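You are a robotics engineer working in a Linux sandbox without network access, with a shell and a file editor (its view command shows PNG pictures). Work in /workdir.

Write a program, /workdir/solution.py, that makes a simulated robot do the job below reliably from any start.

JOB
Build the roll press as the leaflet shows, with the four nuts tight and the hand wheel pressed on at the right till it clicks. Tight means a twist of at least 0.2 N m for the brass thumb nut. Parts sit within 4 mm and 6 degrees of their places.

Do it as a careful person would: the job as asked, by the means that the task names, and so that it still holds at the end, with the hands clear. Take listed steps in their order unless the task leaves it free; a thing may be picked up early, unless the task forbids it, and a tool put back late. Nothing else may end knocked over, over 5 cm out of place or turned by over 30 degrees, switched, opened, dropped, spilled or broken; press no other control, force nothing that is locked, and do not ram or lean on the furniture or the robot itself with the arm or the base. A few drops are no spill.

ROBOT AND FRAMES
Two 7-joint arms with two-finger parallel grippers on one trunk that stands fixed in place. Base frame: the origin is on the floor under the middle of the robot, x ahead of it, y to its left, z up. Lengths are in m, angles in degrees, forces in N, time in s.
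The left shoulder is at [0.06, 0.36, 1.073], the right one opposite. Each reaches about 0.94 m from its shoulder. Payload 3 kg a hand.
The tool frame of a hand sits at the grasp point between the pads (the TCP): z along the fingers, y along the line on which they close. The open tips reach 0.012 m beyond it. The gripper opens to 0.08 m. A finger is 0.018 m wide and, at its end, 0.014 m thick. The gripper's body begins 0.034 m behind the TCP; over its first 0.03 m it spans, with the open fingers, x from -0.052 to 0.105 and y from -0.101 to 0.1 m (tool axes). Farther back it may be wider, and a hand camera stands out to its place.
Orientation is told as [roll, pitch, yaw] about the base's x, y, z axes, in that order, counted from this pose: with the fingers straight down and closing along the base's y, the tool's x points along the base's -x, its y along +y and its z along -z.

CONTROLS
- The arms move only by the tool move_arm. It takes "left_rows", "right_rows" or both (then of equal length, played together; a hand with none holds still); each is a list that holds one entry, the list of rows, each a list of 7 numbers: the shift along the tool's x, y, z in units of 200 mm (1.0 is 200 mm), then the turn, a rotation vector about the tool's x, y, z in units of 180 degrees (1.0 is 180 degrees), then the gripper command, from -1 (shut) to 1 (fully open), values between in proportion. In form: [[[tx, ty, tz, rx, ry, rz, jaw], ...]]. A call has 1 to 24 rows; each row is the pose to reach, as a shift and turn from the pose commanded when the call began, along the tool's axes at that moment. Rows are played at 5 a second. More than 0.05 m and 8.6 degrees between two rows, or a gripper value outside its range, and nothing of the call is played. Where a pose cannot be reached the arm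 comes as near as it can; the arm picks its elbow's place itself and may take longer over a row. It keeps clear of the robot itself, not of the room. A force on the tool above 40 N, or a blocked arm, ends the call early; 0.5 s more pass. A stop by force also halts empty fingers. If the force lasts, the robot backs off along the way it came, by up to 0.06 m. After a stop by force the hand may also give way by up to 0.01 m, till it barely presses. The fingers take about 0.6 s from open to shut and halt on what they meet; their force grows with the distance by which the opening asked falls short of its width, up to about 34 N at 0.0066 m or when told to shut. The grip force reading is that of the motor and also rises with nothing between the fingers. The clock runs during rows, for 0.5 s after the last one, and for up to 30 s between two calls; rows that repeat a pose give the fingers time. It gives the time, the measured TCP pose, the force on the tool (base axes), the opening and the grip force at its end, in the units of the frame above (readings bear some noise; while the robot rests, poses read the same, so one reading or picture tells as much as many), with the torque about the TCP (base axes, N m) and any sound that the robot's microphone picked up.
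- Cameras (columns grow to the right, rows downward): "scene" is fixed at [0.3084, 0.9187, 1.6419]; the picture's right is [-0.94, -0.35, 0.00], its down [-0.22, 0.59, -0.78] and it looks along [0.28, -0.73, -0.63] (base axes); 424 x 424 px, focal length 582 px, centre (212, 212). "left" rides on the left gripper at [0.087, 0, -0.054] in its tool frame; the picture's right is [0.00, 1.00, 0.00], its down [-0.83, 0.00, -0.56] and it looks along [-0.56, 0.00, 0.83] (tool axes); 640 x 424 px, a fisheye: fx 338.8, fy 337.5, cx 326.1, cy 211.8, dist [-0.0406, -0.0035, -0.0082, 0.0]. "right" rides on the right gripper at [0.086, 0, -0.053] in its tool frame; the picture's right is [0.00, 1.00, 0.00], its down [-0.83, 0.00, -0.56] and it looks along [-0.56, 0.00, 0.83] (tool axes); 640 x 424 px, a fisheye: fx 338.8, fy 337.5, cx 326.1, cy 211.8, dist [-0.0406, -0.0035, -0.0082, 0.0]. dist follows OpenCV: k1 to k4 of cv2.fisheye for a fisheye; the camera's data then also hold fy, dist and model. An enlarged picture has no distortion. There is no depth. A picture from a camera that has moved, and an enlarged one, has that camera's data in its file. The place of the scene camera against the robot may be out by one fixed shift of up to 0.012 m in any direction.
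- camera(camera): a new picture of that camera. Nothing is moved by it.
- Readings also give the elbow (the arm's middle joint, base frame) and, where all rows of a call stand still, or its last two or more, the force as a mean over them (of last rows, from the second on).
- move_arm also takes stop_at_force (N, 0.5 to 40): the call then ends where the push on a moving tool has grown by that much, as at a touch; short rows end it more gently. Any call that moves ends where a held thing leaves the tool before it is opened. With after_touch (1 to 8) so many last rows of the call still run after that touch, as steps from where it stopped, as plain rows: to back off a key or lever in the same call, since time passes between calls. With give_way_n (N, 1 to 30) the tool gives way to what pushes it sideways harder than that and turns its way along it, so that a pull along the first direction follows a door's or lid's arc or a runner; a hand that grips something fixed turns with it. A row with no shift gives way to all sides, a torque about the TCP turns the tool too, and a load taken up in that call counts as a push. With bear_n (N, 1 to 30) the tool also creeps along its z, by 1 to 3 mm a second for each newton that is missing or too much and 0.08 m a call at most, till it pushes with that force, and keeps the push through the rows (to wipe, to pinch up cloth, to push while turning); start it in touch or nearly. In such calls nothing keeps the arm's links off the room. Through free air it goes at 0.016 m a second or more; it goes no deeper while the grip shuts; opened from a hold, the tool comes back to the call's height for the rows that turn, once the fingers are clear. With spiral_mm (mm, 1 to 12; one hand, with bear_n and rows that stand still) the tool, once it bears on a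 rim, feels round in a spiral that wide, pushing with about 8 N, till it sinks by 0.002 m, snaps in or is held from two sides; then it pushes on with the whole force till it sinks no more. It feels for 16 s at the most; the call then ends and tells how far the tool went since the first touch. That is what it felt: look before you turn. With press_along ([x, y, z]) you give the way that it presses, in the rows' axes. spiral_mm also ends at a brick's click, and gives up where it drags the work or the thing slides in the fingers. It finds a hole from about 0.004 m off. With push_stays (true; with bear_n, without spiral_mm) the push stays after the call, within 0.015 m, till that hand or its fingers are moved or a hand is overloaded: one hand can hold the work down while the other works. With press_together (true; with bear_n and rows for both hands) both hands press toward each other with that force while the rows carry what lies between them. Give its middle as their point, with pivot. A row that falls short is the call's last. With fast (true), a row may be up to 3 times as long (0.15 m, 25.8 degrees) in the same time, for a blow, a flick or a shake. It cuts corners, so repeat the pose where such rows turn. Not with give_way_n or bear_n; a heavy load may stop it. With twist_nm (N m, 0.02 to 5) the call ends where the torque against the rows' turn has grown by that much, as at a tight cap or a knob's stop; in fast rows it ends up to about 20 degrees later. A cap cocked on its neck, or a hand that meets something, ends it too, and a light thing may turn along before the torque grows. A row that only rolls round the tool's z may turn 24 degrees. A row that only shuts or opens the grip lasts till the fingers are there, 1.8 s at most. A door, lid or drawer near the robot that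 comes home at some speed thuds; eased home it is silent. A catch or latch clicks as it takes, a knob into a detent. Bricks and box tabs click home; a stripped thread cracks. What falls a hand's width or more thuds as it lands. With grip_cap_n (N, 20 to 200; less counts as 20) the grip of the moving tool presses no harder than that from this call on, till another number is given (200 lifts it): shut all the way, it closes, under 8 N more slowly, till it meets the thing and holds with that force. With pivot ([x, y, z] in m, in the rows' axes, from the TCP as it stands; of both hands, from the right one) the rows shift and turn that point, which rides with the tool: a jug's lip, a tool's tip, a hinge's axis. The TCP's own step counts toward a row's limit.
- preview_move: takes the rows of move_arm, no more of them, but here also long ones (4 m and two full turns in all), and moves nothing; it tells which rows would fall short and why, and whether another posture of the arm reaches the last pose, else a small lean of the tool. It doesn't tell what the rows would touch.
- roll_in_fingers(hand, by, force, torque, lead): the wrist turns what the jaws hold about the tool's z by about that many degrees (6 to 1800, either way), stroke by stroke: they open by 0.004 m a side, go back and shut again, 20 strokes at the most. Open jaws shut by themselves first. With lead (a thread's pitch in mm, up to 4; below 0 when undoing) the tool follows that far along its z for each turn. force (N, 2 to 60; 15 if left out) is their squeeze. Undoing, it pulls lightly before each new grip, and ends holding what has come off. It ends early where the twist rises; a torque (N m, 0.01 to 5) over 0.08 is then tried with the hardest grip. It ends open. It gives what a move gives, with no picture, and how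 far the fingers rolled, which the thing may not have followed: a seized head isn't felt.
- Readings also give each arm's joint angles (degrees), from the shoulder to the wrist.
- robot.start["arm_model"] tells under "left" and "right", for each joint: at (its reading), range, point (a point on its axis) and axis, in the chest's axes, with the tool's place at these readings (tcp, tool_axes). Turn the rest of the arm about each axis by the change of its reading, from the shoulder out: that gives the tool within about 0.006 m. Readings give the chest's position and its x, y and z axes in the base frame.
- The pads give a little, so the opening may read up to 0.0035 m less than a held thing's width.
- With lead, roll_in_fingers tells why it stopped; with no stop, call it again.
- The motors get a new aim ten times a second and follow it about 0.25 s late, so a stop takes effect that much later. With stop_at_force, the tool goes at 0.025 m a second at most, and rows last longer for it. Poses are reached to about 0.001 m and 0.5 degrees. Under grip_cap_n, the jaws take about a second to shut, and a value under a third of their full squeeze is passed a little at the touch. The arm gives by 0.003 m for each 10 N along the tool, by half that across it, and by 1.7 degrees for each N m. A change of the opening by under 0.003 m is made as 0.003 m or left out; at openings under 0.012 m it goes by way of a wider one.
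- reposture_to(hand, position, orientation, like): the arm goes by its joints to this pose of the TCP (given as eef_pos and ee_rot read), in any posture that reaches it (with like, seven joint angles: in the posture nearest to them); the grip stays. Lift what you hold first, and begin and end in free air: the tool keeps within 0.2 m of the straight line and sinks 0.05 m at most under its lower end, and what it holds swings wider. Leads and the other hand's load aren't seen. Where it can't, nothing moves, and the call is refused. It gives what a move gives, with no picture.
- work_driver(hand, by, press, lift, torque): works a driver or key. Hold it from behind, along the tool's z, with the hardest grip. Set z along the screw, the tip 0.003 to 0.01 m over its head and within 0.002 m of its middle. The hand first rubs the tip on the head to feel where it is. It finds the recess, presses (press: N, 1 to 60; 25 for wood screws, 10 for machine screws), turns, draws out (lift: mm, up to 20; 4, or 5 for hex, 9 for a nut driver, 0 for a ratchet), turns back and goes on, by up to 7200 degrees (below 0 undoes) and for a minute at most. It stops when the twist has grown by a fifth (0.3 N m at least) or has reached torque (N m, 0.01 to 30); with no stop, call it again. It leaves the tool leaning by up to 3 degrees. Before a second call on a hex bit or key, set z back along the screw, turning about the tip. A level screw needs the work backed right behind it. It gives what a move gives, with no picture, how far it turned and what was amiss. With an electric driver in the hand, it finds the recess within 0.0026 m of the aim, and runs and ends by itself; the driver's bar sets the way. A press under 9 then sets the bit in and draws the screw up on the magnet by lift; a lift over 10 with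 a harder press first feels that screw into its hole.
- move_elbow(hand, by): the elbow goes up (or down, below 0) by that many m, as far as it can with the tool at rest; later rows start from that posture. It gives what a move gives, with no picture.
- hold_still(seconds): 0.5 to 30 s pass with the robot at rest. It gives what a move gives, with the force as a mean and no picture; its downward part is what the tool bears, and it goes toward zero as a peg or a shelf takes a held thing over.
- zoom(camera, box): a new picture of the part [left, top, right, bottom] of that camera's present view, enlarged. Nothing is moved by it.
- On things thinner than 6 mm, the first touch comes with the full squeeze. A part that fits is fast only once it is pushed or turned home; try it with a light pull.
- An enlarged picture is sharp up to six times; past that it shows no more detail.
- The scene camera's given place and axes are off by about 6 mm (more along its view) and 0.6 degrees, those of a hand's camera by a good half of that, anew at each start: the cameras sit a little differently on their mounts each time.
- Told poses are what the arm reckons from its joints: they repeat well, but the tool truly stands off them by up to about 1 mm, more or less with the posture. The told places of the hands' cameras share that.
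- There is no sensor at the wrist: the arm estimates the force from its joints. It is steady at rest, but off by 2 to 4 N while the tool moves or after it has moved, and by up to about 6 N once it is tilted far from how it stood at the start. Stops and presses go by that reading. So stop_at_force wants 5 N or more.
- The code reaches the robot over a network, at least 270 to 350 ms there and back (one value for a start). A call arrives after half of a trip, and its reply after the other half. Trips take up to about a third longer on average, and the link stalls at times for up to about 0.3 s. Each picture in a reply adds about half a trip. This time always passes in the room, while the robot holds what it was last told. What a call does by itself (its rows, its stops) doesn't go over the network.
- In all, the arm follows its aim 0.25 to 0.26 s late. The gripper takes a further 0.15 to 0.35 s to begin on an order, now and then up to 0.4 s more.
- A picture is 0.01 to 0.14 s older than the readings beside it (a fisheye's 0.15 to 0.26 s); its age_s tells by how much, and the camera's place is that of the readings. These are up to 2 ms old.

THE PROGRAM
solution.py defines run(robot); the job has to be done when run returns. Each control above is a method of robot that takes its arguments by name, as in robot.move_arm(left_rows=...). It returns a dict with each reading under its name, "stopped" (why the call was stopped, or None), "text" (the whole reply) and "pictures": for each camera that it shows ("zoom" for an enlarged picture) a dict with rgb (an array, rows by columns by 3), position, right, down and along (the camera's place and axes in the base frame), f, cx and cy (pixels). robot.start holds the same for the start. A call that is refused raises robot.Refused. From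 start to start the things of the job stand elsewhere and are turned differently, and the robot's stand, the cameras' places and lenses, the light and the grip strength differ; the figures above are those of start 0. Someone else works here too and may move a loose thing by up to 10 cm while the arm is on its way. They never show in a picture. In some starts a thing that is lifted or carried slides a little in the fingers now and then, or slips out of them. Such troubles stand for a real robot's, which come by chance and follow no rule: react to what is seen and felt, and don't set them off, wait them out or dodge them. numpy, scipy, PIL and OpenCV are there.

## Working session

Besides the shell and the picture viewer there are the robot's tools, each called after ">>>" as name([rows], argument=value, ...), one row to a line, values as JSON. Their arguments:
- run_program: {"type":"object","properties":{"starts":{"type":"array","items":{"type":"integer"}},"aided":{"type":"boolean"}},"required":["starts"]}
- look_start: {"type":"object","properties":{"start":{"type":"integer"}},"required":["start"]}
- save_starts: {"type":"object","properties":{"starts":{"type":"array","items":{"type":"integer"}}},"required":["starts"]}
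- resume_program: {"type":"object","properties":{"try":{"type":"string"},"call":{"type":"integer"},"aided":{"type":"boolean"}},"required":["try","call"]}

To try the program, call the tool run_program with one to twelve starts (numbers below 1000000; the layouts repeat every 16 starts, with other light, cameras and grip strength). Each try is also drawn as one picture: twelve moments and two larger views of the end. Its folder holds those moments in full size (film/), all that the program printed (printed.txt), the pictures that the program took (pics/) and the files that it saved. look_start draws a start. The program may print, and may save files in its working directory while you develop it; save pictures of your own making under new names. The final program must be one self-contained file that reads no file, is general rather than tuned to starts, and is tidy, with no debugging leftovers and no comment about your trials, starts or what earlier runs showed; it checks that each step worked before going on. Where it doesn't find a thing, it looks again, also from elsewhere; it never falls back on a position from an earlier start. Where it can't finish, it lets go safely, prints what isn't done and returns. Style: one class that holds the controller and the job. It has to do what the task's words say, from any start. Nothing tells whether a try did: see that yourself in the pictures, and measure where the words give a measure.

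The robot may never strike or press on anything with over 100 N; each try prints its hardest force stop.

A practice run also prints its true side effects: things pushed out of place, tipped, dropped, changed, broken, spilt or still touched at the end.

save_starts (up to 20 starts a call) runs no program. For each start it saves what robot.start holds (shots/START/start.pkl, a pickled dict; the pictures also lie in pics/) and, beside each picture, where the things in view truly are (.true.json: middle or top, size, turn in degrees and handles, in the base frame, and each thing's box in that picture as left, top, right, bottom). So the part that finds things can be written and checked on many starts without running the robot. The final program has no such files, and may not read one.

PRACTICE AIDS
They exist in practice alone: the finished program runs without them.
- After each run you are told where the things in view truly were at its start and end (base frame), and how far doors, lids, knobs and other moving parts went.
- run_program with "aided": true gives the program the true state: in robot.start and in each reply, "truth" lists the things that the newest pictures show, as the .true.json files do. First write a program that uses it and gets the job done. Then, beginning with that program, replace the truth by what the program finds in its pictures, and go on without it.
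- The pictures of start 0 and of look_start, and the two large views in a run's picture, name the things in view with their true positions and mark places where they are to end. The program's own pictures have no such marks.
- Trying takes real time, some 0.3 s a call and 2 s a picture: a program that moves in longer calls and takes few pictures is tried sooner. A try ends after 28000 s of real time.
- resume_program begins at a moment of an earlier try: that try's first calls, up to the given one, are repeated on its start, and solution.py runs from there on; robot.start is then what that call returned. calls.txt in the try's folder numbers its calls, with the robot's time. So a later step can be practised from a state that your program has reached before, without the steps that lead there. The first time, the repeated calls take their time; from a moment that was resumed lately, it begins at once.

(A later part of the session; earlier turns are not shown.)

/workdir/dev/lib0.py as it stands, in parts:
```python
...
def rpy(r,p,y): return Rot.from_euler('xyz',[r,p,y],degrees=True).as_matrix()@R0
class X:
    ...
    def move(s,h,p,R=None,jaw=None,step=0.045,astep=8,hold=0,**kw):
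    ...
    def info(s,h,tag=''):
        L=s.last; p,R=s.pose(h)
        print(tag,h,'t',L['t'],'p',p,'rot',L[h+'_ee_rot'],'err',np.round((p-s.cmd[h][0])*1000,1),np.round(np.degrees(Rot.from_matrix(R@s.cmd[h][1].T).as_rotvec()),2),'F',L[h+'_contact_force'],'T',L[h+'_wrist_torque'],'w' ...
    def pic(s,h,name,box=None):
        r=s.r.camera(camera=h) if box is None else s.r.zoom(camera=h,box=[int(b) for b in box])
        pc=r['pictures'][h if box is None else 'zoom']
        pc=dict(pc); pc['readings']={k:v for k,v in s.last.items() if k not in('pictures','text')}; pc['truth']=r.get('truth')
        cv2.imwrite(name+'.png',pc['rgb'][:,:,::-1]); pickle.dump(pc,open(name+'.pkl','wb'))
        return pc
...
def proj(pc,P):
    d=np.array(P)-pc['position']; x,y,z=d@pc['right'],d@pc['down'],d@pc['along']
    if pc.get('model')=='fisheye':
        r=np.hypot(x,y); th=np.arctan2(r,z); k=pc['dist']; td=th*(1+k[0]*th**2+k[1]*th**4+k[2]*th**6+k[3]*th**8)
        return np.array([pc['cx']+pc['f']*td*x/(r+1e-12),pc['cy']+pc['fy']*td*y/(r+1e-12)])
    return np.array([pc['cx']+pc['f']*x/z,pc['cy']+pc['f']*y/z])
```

View /workdir/v/a.png

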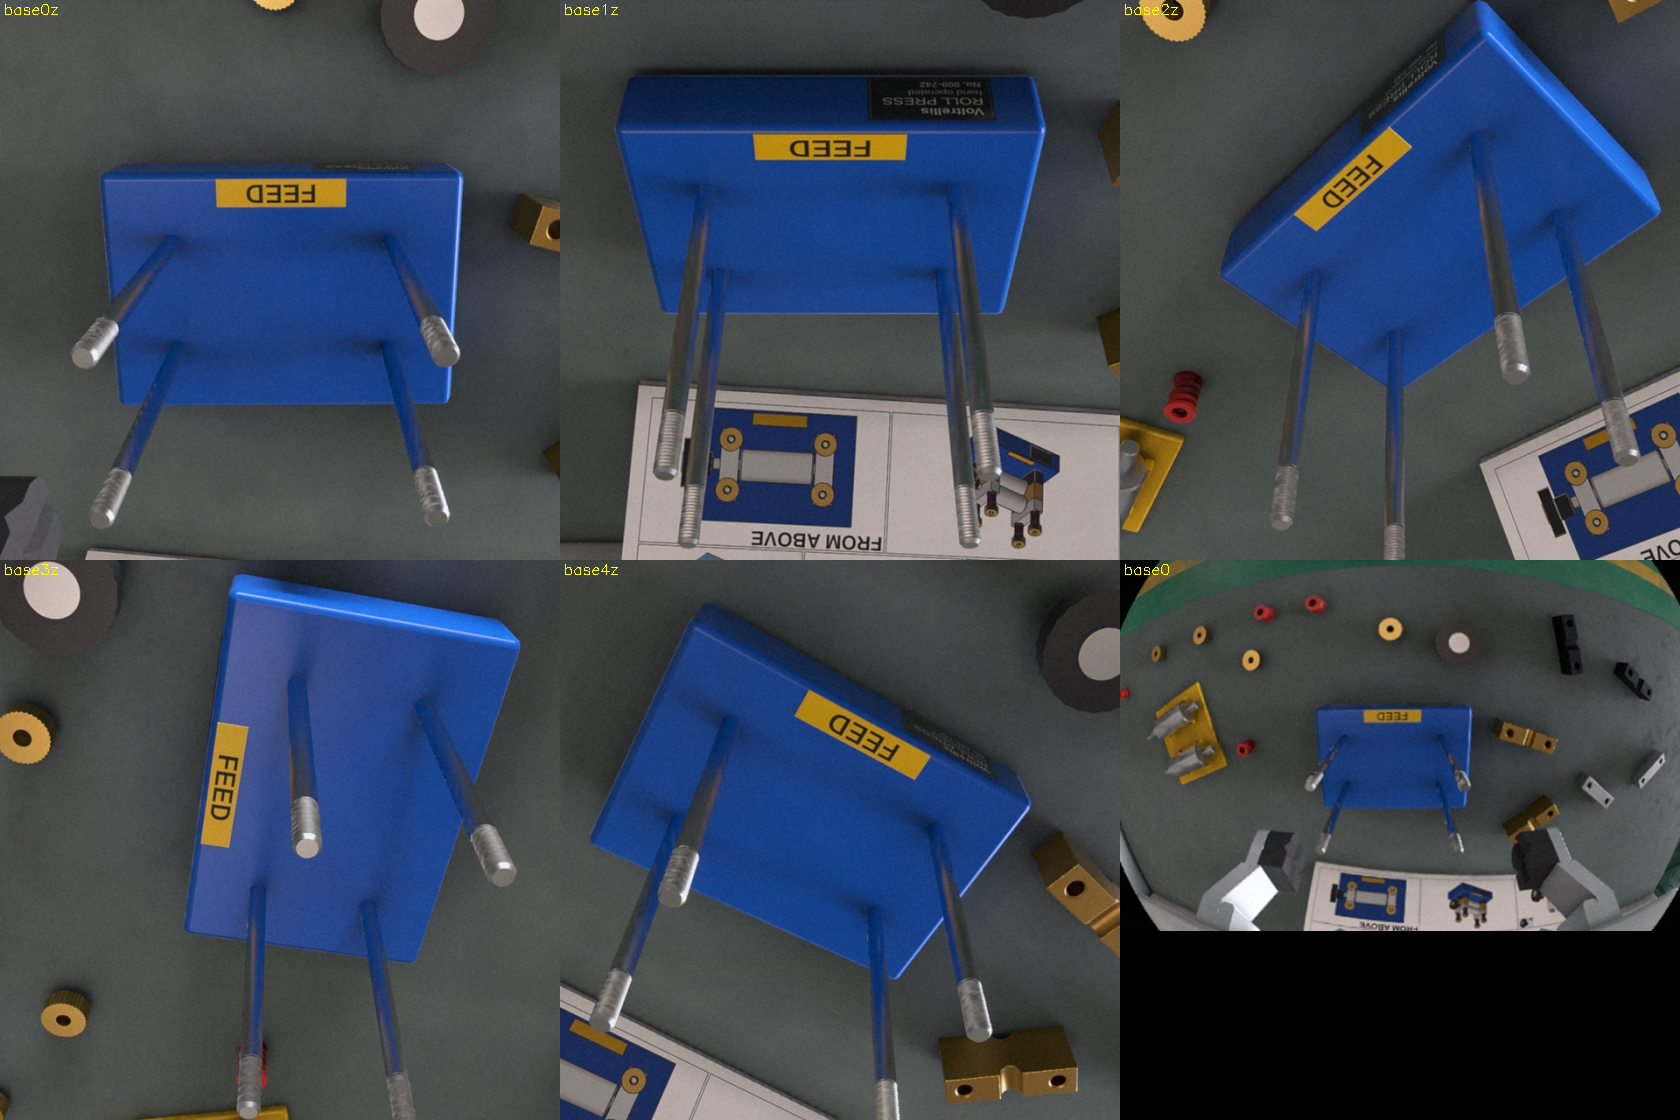

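View /workdir/v/b.png

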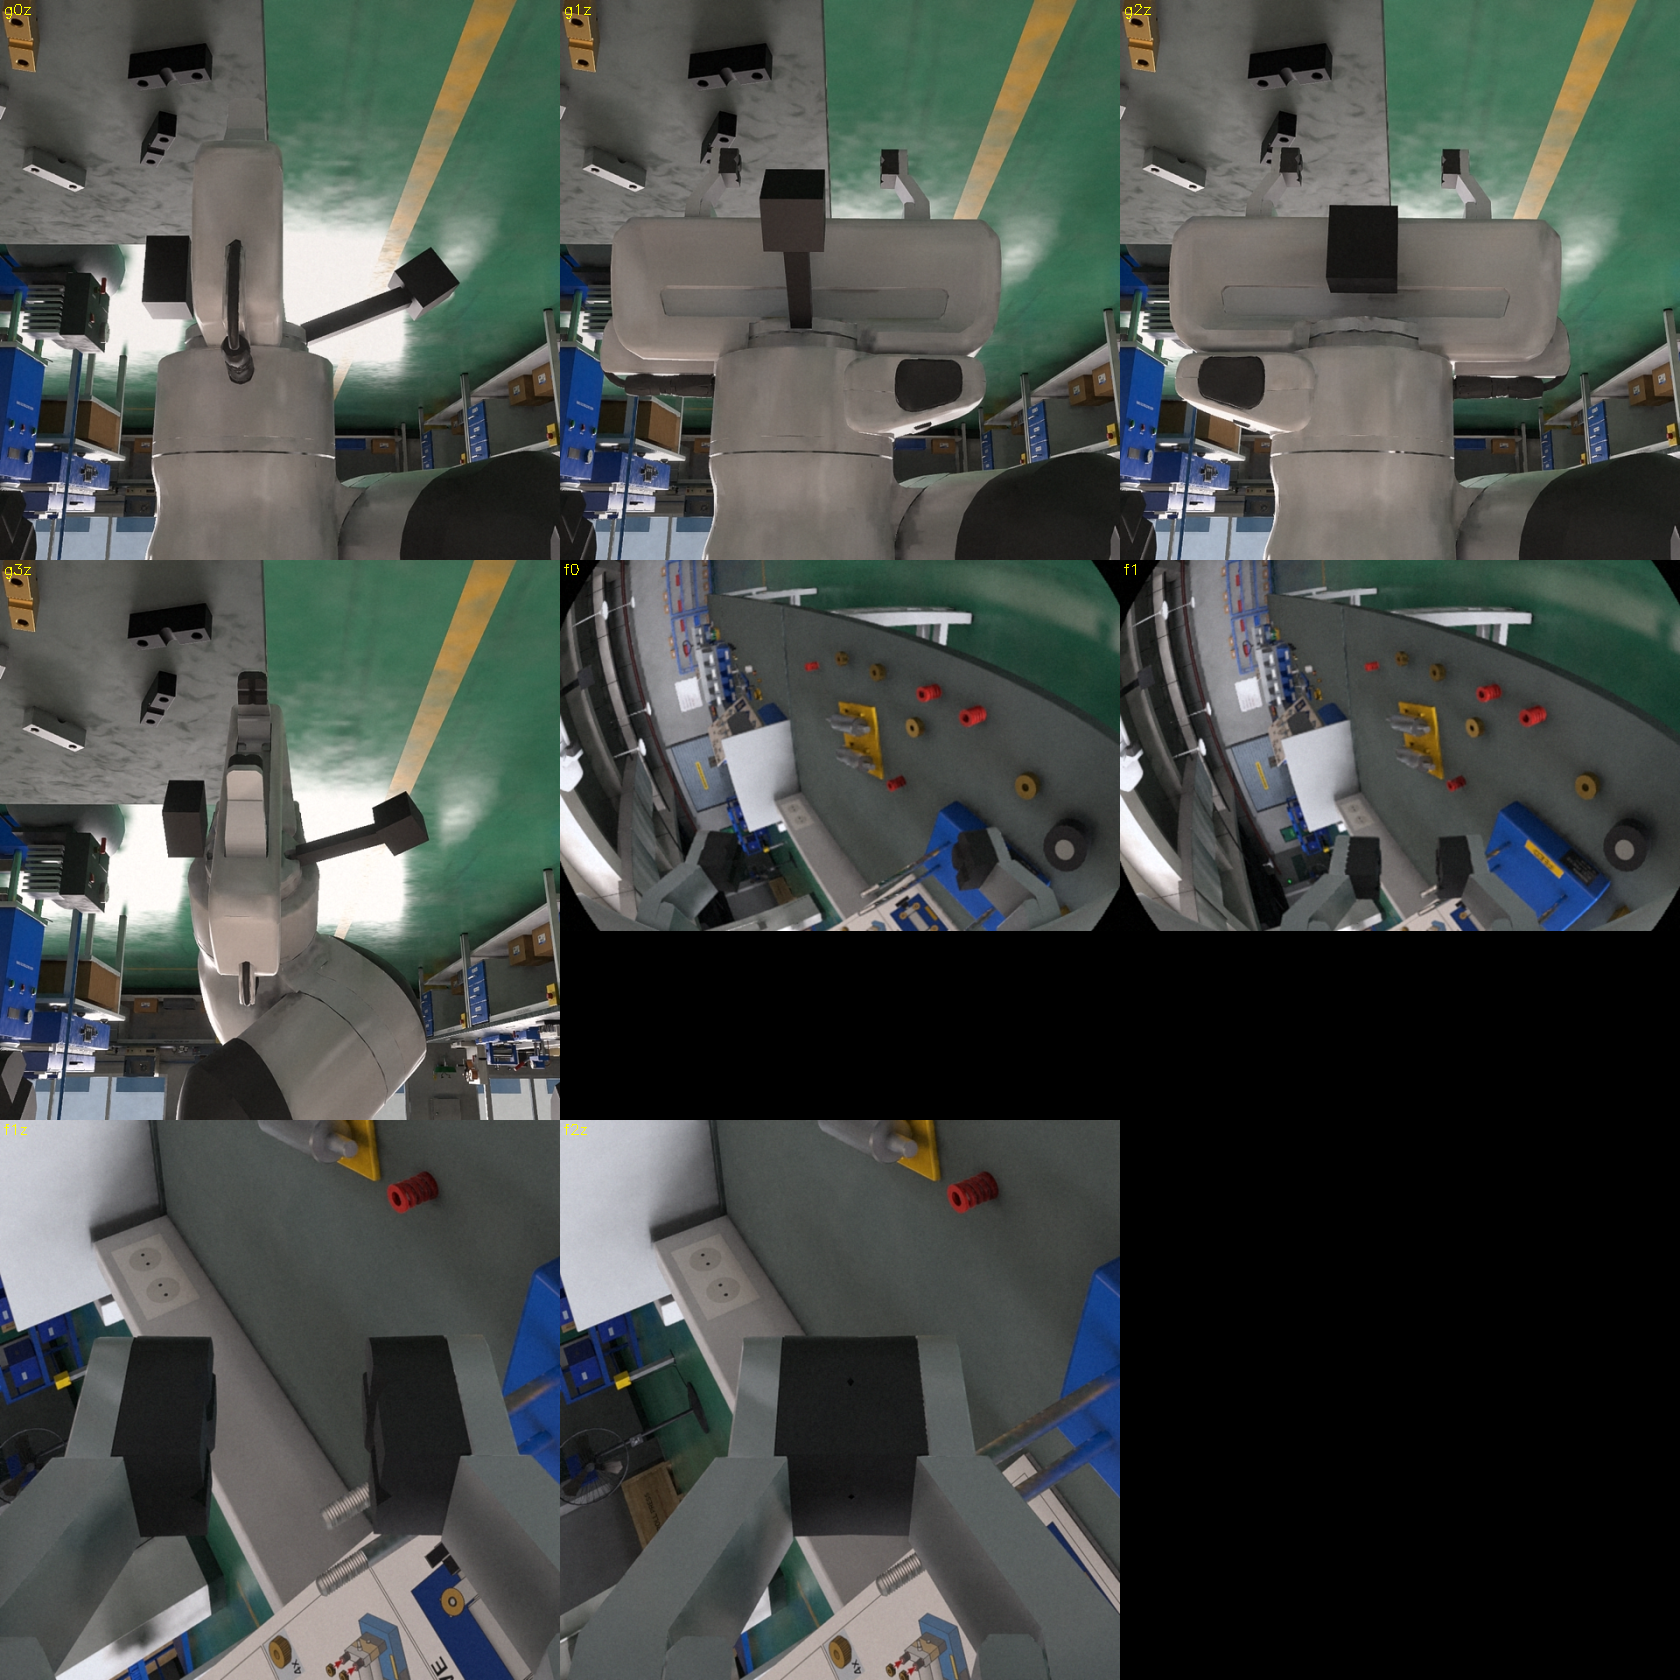

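```bash
cd /workdir; cat > /tmp/t.py <<'E'
import pickle,numpy as np,sys
sys.path.insert(0,'dev'); from lib0 import *
from scipy.optimize import least_squares
R='runs/004_start12/'
pcs=[pickle.load(open(R+f'base{i}z.pkl','rb')) for i in range(5)]
off=[(0,0),(560,0),(1120,0),(0,560),(560,560)]
obs={'tFR':{0:(86,357),1:(665,471),2:(1282,522),3:(249,1110),4:(675,898)},
'tFL':{0:(446,353),1:(988,472),2:(1516,376),3:(307,848),4:(979,1032)},
'tBR':{0:(102,517),1:(688,542),4:(601,1024)},
'tBL':{0:(435,516),1:(970,541),2:(1627,457),3:(503,877)},
'cFR':{0:(101,173),1:(614,130),2:(1220,275),3:(183,931),4:(690,617)},
'cFL':{0:(464,170),1:(1048,130),2:(1484,22),3:(229,590),4:(1031,806)},
'cBL':{0:(450,405),1:(1005,313),2:(1661,211),3:(521,644),4:(897,981)},
'cBR':{0:(120,404),1:(662,313),2:(1398,393),3:(416,963),4:(589,842)},
'l1':{0:(216,179),1:(753,135),2:(1293,213),3:(201,844),4:(808,690)},
'l2':{0:(347,179),1:(907,135),2:(1392,128),3:(218,722),4:(931,758)},
'l3':{0:(346,207),1:(906,160),2:(1412,147),3:(248,726),4:(917,780)},
}
for k,o in obs.items():
    f=lambda P: np.concatenate([proj(pcs[i],P)-(np.array(uv)-off[i])*640/560 for i,uv in o.items()])
    r=least_squares(f,[0.75,0.1,0.8]); print(k,r.x,np.round(r.fun,1))
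E
python3 /tmp/t.py
```

```text
tFR [0.7532 0.0496 0.9122] [-0.8 -1.3  2.6  3.2 -0.4 -1.3 -1.5 -3.2 -3.8  0.4]
tFL [0.7528 0.1526 0.9123] [-1.6  1.6 -0.2  3.5 -2.  -2.1 -2.4 -4.2 -2.4  2. ]
tBR [0.8076 0.0494 0.9119] [-1.   0.3  1.5  0.1 -0.1 -0.6]
tBL [0.8075 0.1526 0.9117] [-0.8  0.7 -2.3  2.5 -0.6  1.  -1.  -4.2]
cFR [0.7213 0.0161 0.7797] [-2.6  1.1  1.4 -2.8 -2.4  0.2  1.1  1.   1.5  2.6]
cFL [0.7197 0.1853 0.7801] [-0.7  1.3 -0.9 -2.9  1.6  5.4 -0.7 -2.2  3.7 -1.4]
cBL [0.8384 0.1853 0.7807] [-1.3 -2.7 -2.2  2.1  1.3  1.6 -0.7 -3.3 -0.6  0.1]
cBR [0.8405 0.0164 0.7789] [-0.1  0.8  2.3 -0.3 -1.4 -0.6 -0.7 -0.2 -1.6  0.4]
l1 [0.7231 0.0702 0.7818] [-1.3 -0.4  0.1  0.4  0.6  0.9 -0.6 -1.8 -0.1 -0. ]
l2 [0.7233 0.131  0.7818] [-0.8  0.3  1.   1.9 -2.1 -1.   0.5 -1.6 -1.1 -0.5]
l3 [0.7357 0.1311 0.7822] [ 0.3 -1.4  0.4  1.1 -0.1 -0.7 -0.5 -0.7 -2.2  0.5]
```

```bash
cd /workdir; cat > /tmp/t.py <<'E'
import pickle,numpy as np,sys,json
sys.path.insert(0,'dev'); from lib0 import *
def projN(pc,P):
    d=P-pc['position']; x,y,z=d@pc['right'],d@pc['down'],d@pc['along']
    if pc.get('model')=='fisheye':
        r=np.hypot(x,y); th=np.arctan2(r,z); k=pc['dist']; td=th*(1+k[0]*th**2+k[1]*th**4+k[2]*th**6+k[3]*th**8)
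        return np.stack([pc['cx']+pc['f']*td*x/(r+1e-12),pc['cy']+pc['fy']*td*y/(r+1e-12)],-1)
    return np.stack([pc['cx']+pc['f']*x/z,pc['cy']+pc['f']*y/z],-1)
ims=[]
for i in range(16):
    s=pickle.load(open(f'shots/{i}/start.pkl','rb'))
    xs=np.arange(1.1,0.5,-0.0025); ys=np.arange(0.75,-0.65,-0.0025)
    P=np.stack([*np.meshgrid(xs,ys,indexing='ij'),np.full((len(xs),len(ys)),0.76)],-1)
    o=[]
    for c in ('left','right'):
        pc=s['pictures'][c]; uv=projN(pc,P).astype(np.float32)
        o.append(cv2.remap(pc['rgb'],uv[...,0],uv[...,1],cv2.INTER_LINEAR))
    ym=(s['left_eef_pos'][1]+s['right_eef_pos'][1])/2-0.08
    im=np.where((P[...,1]>ym)[...,None],o[0],o[1])[:,:,::-1].copy()
    for y in (0.36,-0.36):
        cv2.circle(im,(int((0.75-y)/0.0025),int((1.1-0.06)/0.0025)),int(0.79/0.0025),(0,255,255),1)
    cv2.putText(im,str(i),(3,20),0,0.7,(0,255,255),2)
    ims.append(im)
ims+= [ims[0]*0]*2
cv2.imwrite('v/a.png',np.vstack([np.hstack(ims[r*3:r*3+3]) for r in range(6)]))
E
python3 /tmp/t.py
```

```text
(no output)
```

View /workdir/v/a.png

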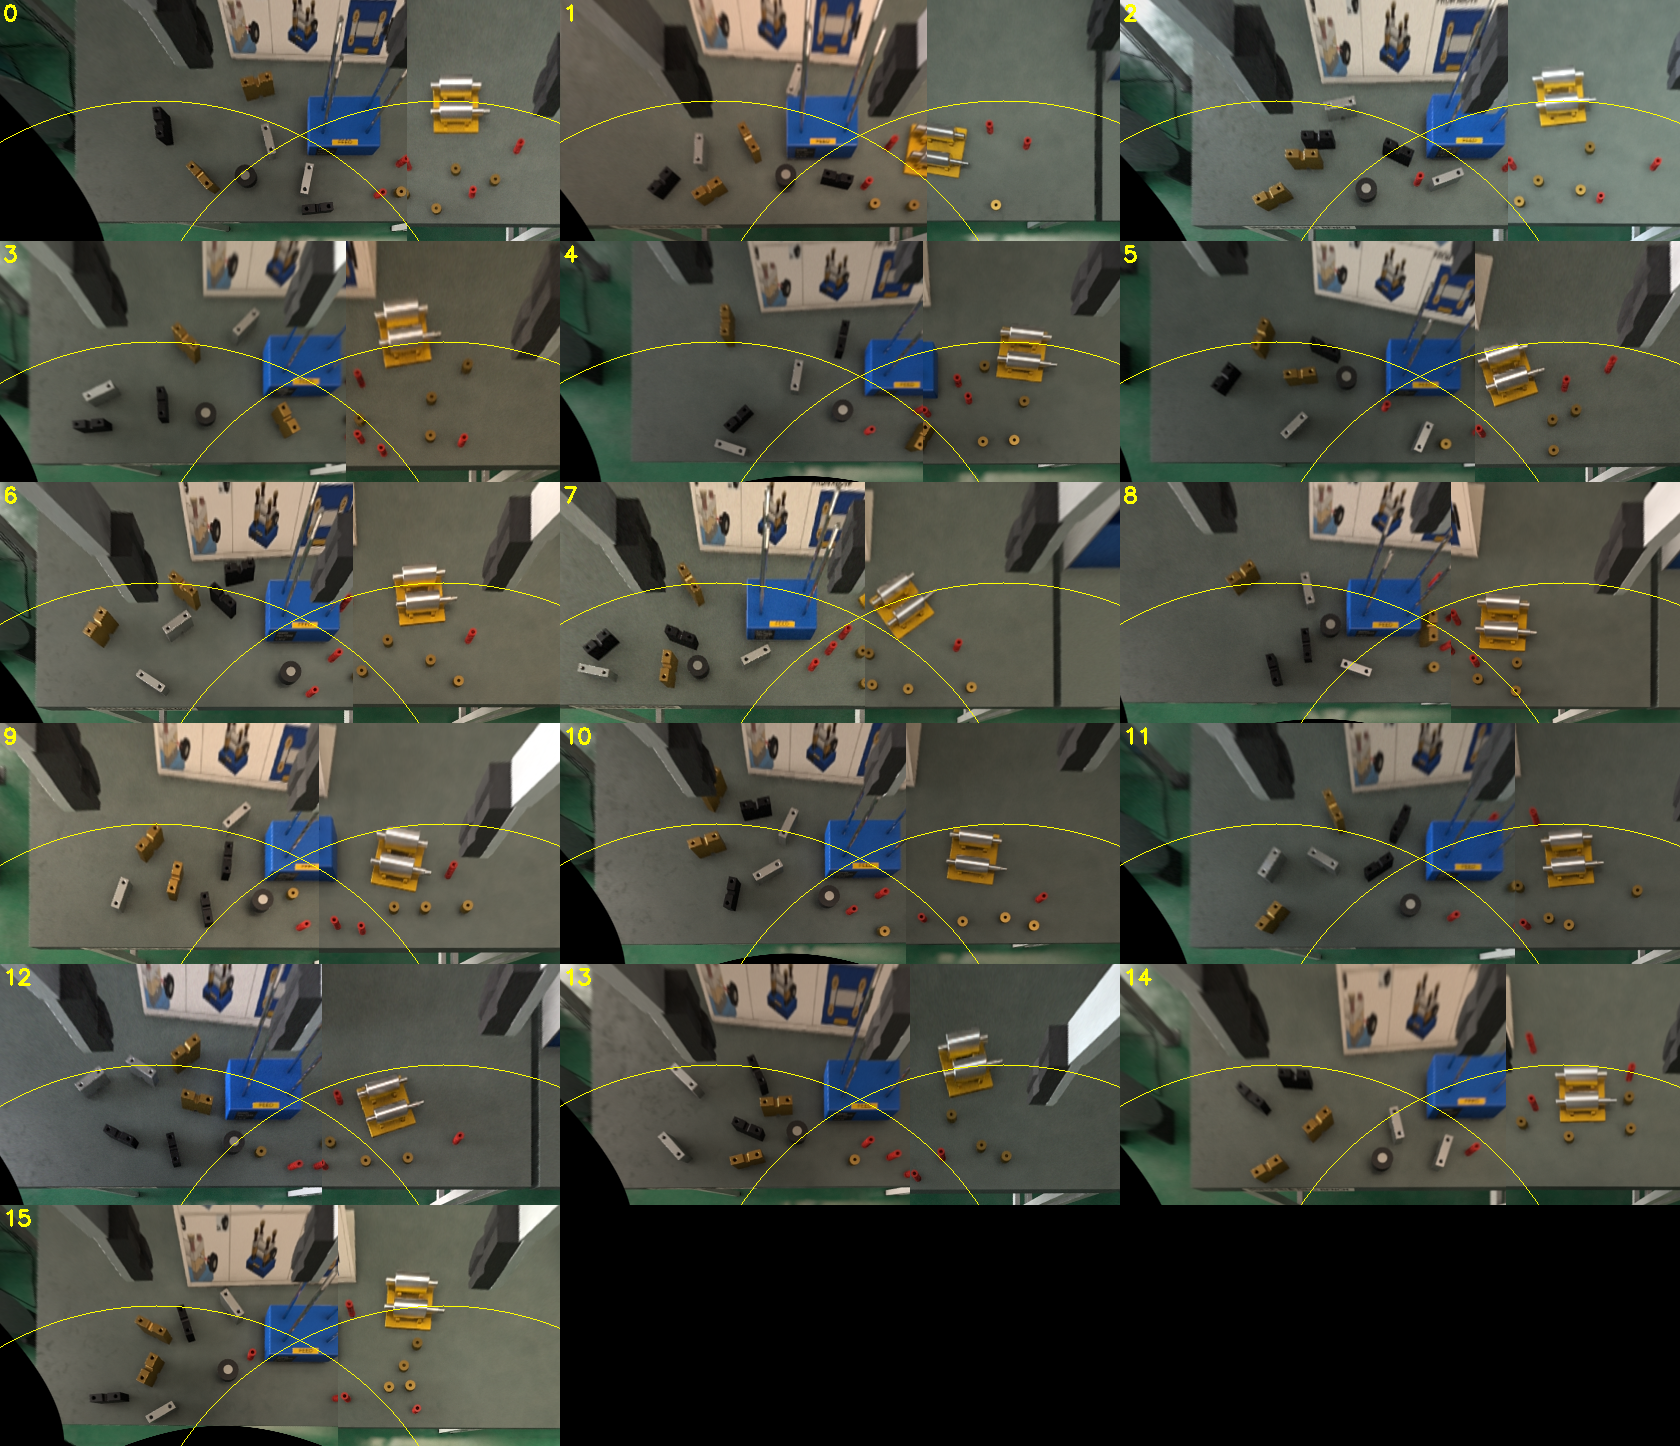

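```bash
cd /workdir; cat > dev/e1.py <<'E'
def projN(pc,P):
    d=P-pc['position']; x,y,z=d@pc['right'],d@pc['down'],d@pc['along']
    r=np.hypot(x,y); th=np.arctan2(r,z); k=pc['dist']; td=th*(1+k[0]*th**2+k[1]*th**4+k[2]*th**6+k[3]*th**8)
    return np.stack([pc['cx']+pc['f']*td*x/(r+1e-12),pc['cy']+pc['fy']*td*y/(r+1e-12)],-1)
def margin(h,p,R):
    S=np.array([0.06,0.36 if h=='left' else -0.36,1.073]); d=p-0.207*R[:,2]-S
    a=d@R[:,2]; return 0.7193-np.hypot(a,np.sqrt(d@d-a*a)-0.088),S
def run(robot):
    t0=time.time()
    x=X(robot)
    def go(h,p,R):
        p=np.array(p,float)
        while True:
            m,S=margin(h,p,R)
            if m>0.015: break
            d=(S-p)*[1,1,0]; p+=0.004*d/np.linalg.norm(d)
        x.move(h,p,R); x.info(h)
    sg={'left':1,'right':-1}
    for h in sg:
        go(h,[0.62,0.1+sg[h]*0.33,1.07],rpy(0,8,0)); x.pic(h,h+'_s0')
    go('right',[0.45,-0.45,1.07],rpy(0,0,0))
    go('left',[0.62,0.13,1.07],rpy(0,8,0)); pc=x.pic('left','left_s1')
    xs=np.arange(0.93,0.6,-0.0025); ys=np.arange(0.45,-0.3,-0.0025)
    P=np.stack([*np.meshgrid(xs,ys,indexing='ij'),np.full((len(xs),len(ys)),0.78)],-1)
    uv=projN(pc,P).astype(np.float32); im=cv2.remap(pc['rgb'],uv[...,0],uv[...,1],1).astype(int)
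    m=(im[...,2]>1.6*im[...,0]+10); B=np.median(P[m],0); B[0]=0.78; print('B',B)
    for h in sg:
        s=sg[h]
        if h=='right':
            go(h,[0.62,B[1]-0.13,1.07],rpy(0,8,0)); x.pic(h,h+'_s1')
        for i,(d,R) in enumerate([((-0.04,s*0.03,0.19),rpy(0,0,0)),((-0.01,s*0.07,0.2),rpy(0,0,-s*90)),((-0.06,-s*0.03,0.2),rpy(0,0,s*55)),((-0.13,0,0.17),rpy(0,-22,0))]):
            go(h,B+d,R); pc=x.pic(h,f'{h}_c{i}')
            C=np.array([B+[a,b,c] for a,b,c in [(-.065,-.09,-.04),(-.065,.09,-.04),(.065,-.09,0),(.065,.09,0),(.035,.06,.14),(.035,-.06,.14),(-.035,.06,.14),(-.035,-.06,.14)]])
            uv=projN(pc,C); lo=np.clip(uv.min(0)-8,0,None); hi=np.minimum(uv.max(0)+8,[640,424])
            z=x.pic(h,f'{h}_c{i}z',[*lo,*hi]); print(lo,hi,z['rgb'].shape,z['f'],z['cx'],z['cy'],z['along'],pc['along'])
            if i==0: z=x.pic(h,f'{h}_fz',[110,290,540,424]); print(z['rgb'].shape,z['f'])
        go(h,[0.45,s*0.45,1.07],rpy(0,0,0))
    r=robot.preview_move(left_rows=[[[-2,0,0,0,0,0,1],[-3,0,0,0,0,0,1]]]); print(r)
    r=robot.preview_move(left_rows=[[[-0.2,0,0,0,0,0,1]]]); print(r)
    print('real',time.time()-t0)
E
cat dev/lib0.py dev/e1.py > solution.py
```

```text
(no output)
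```

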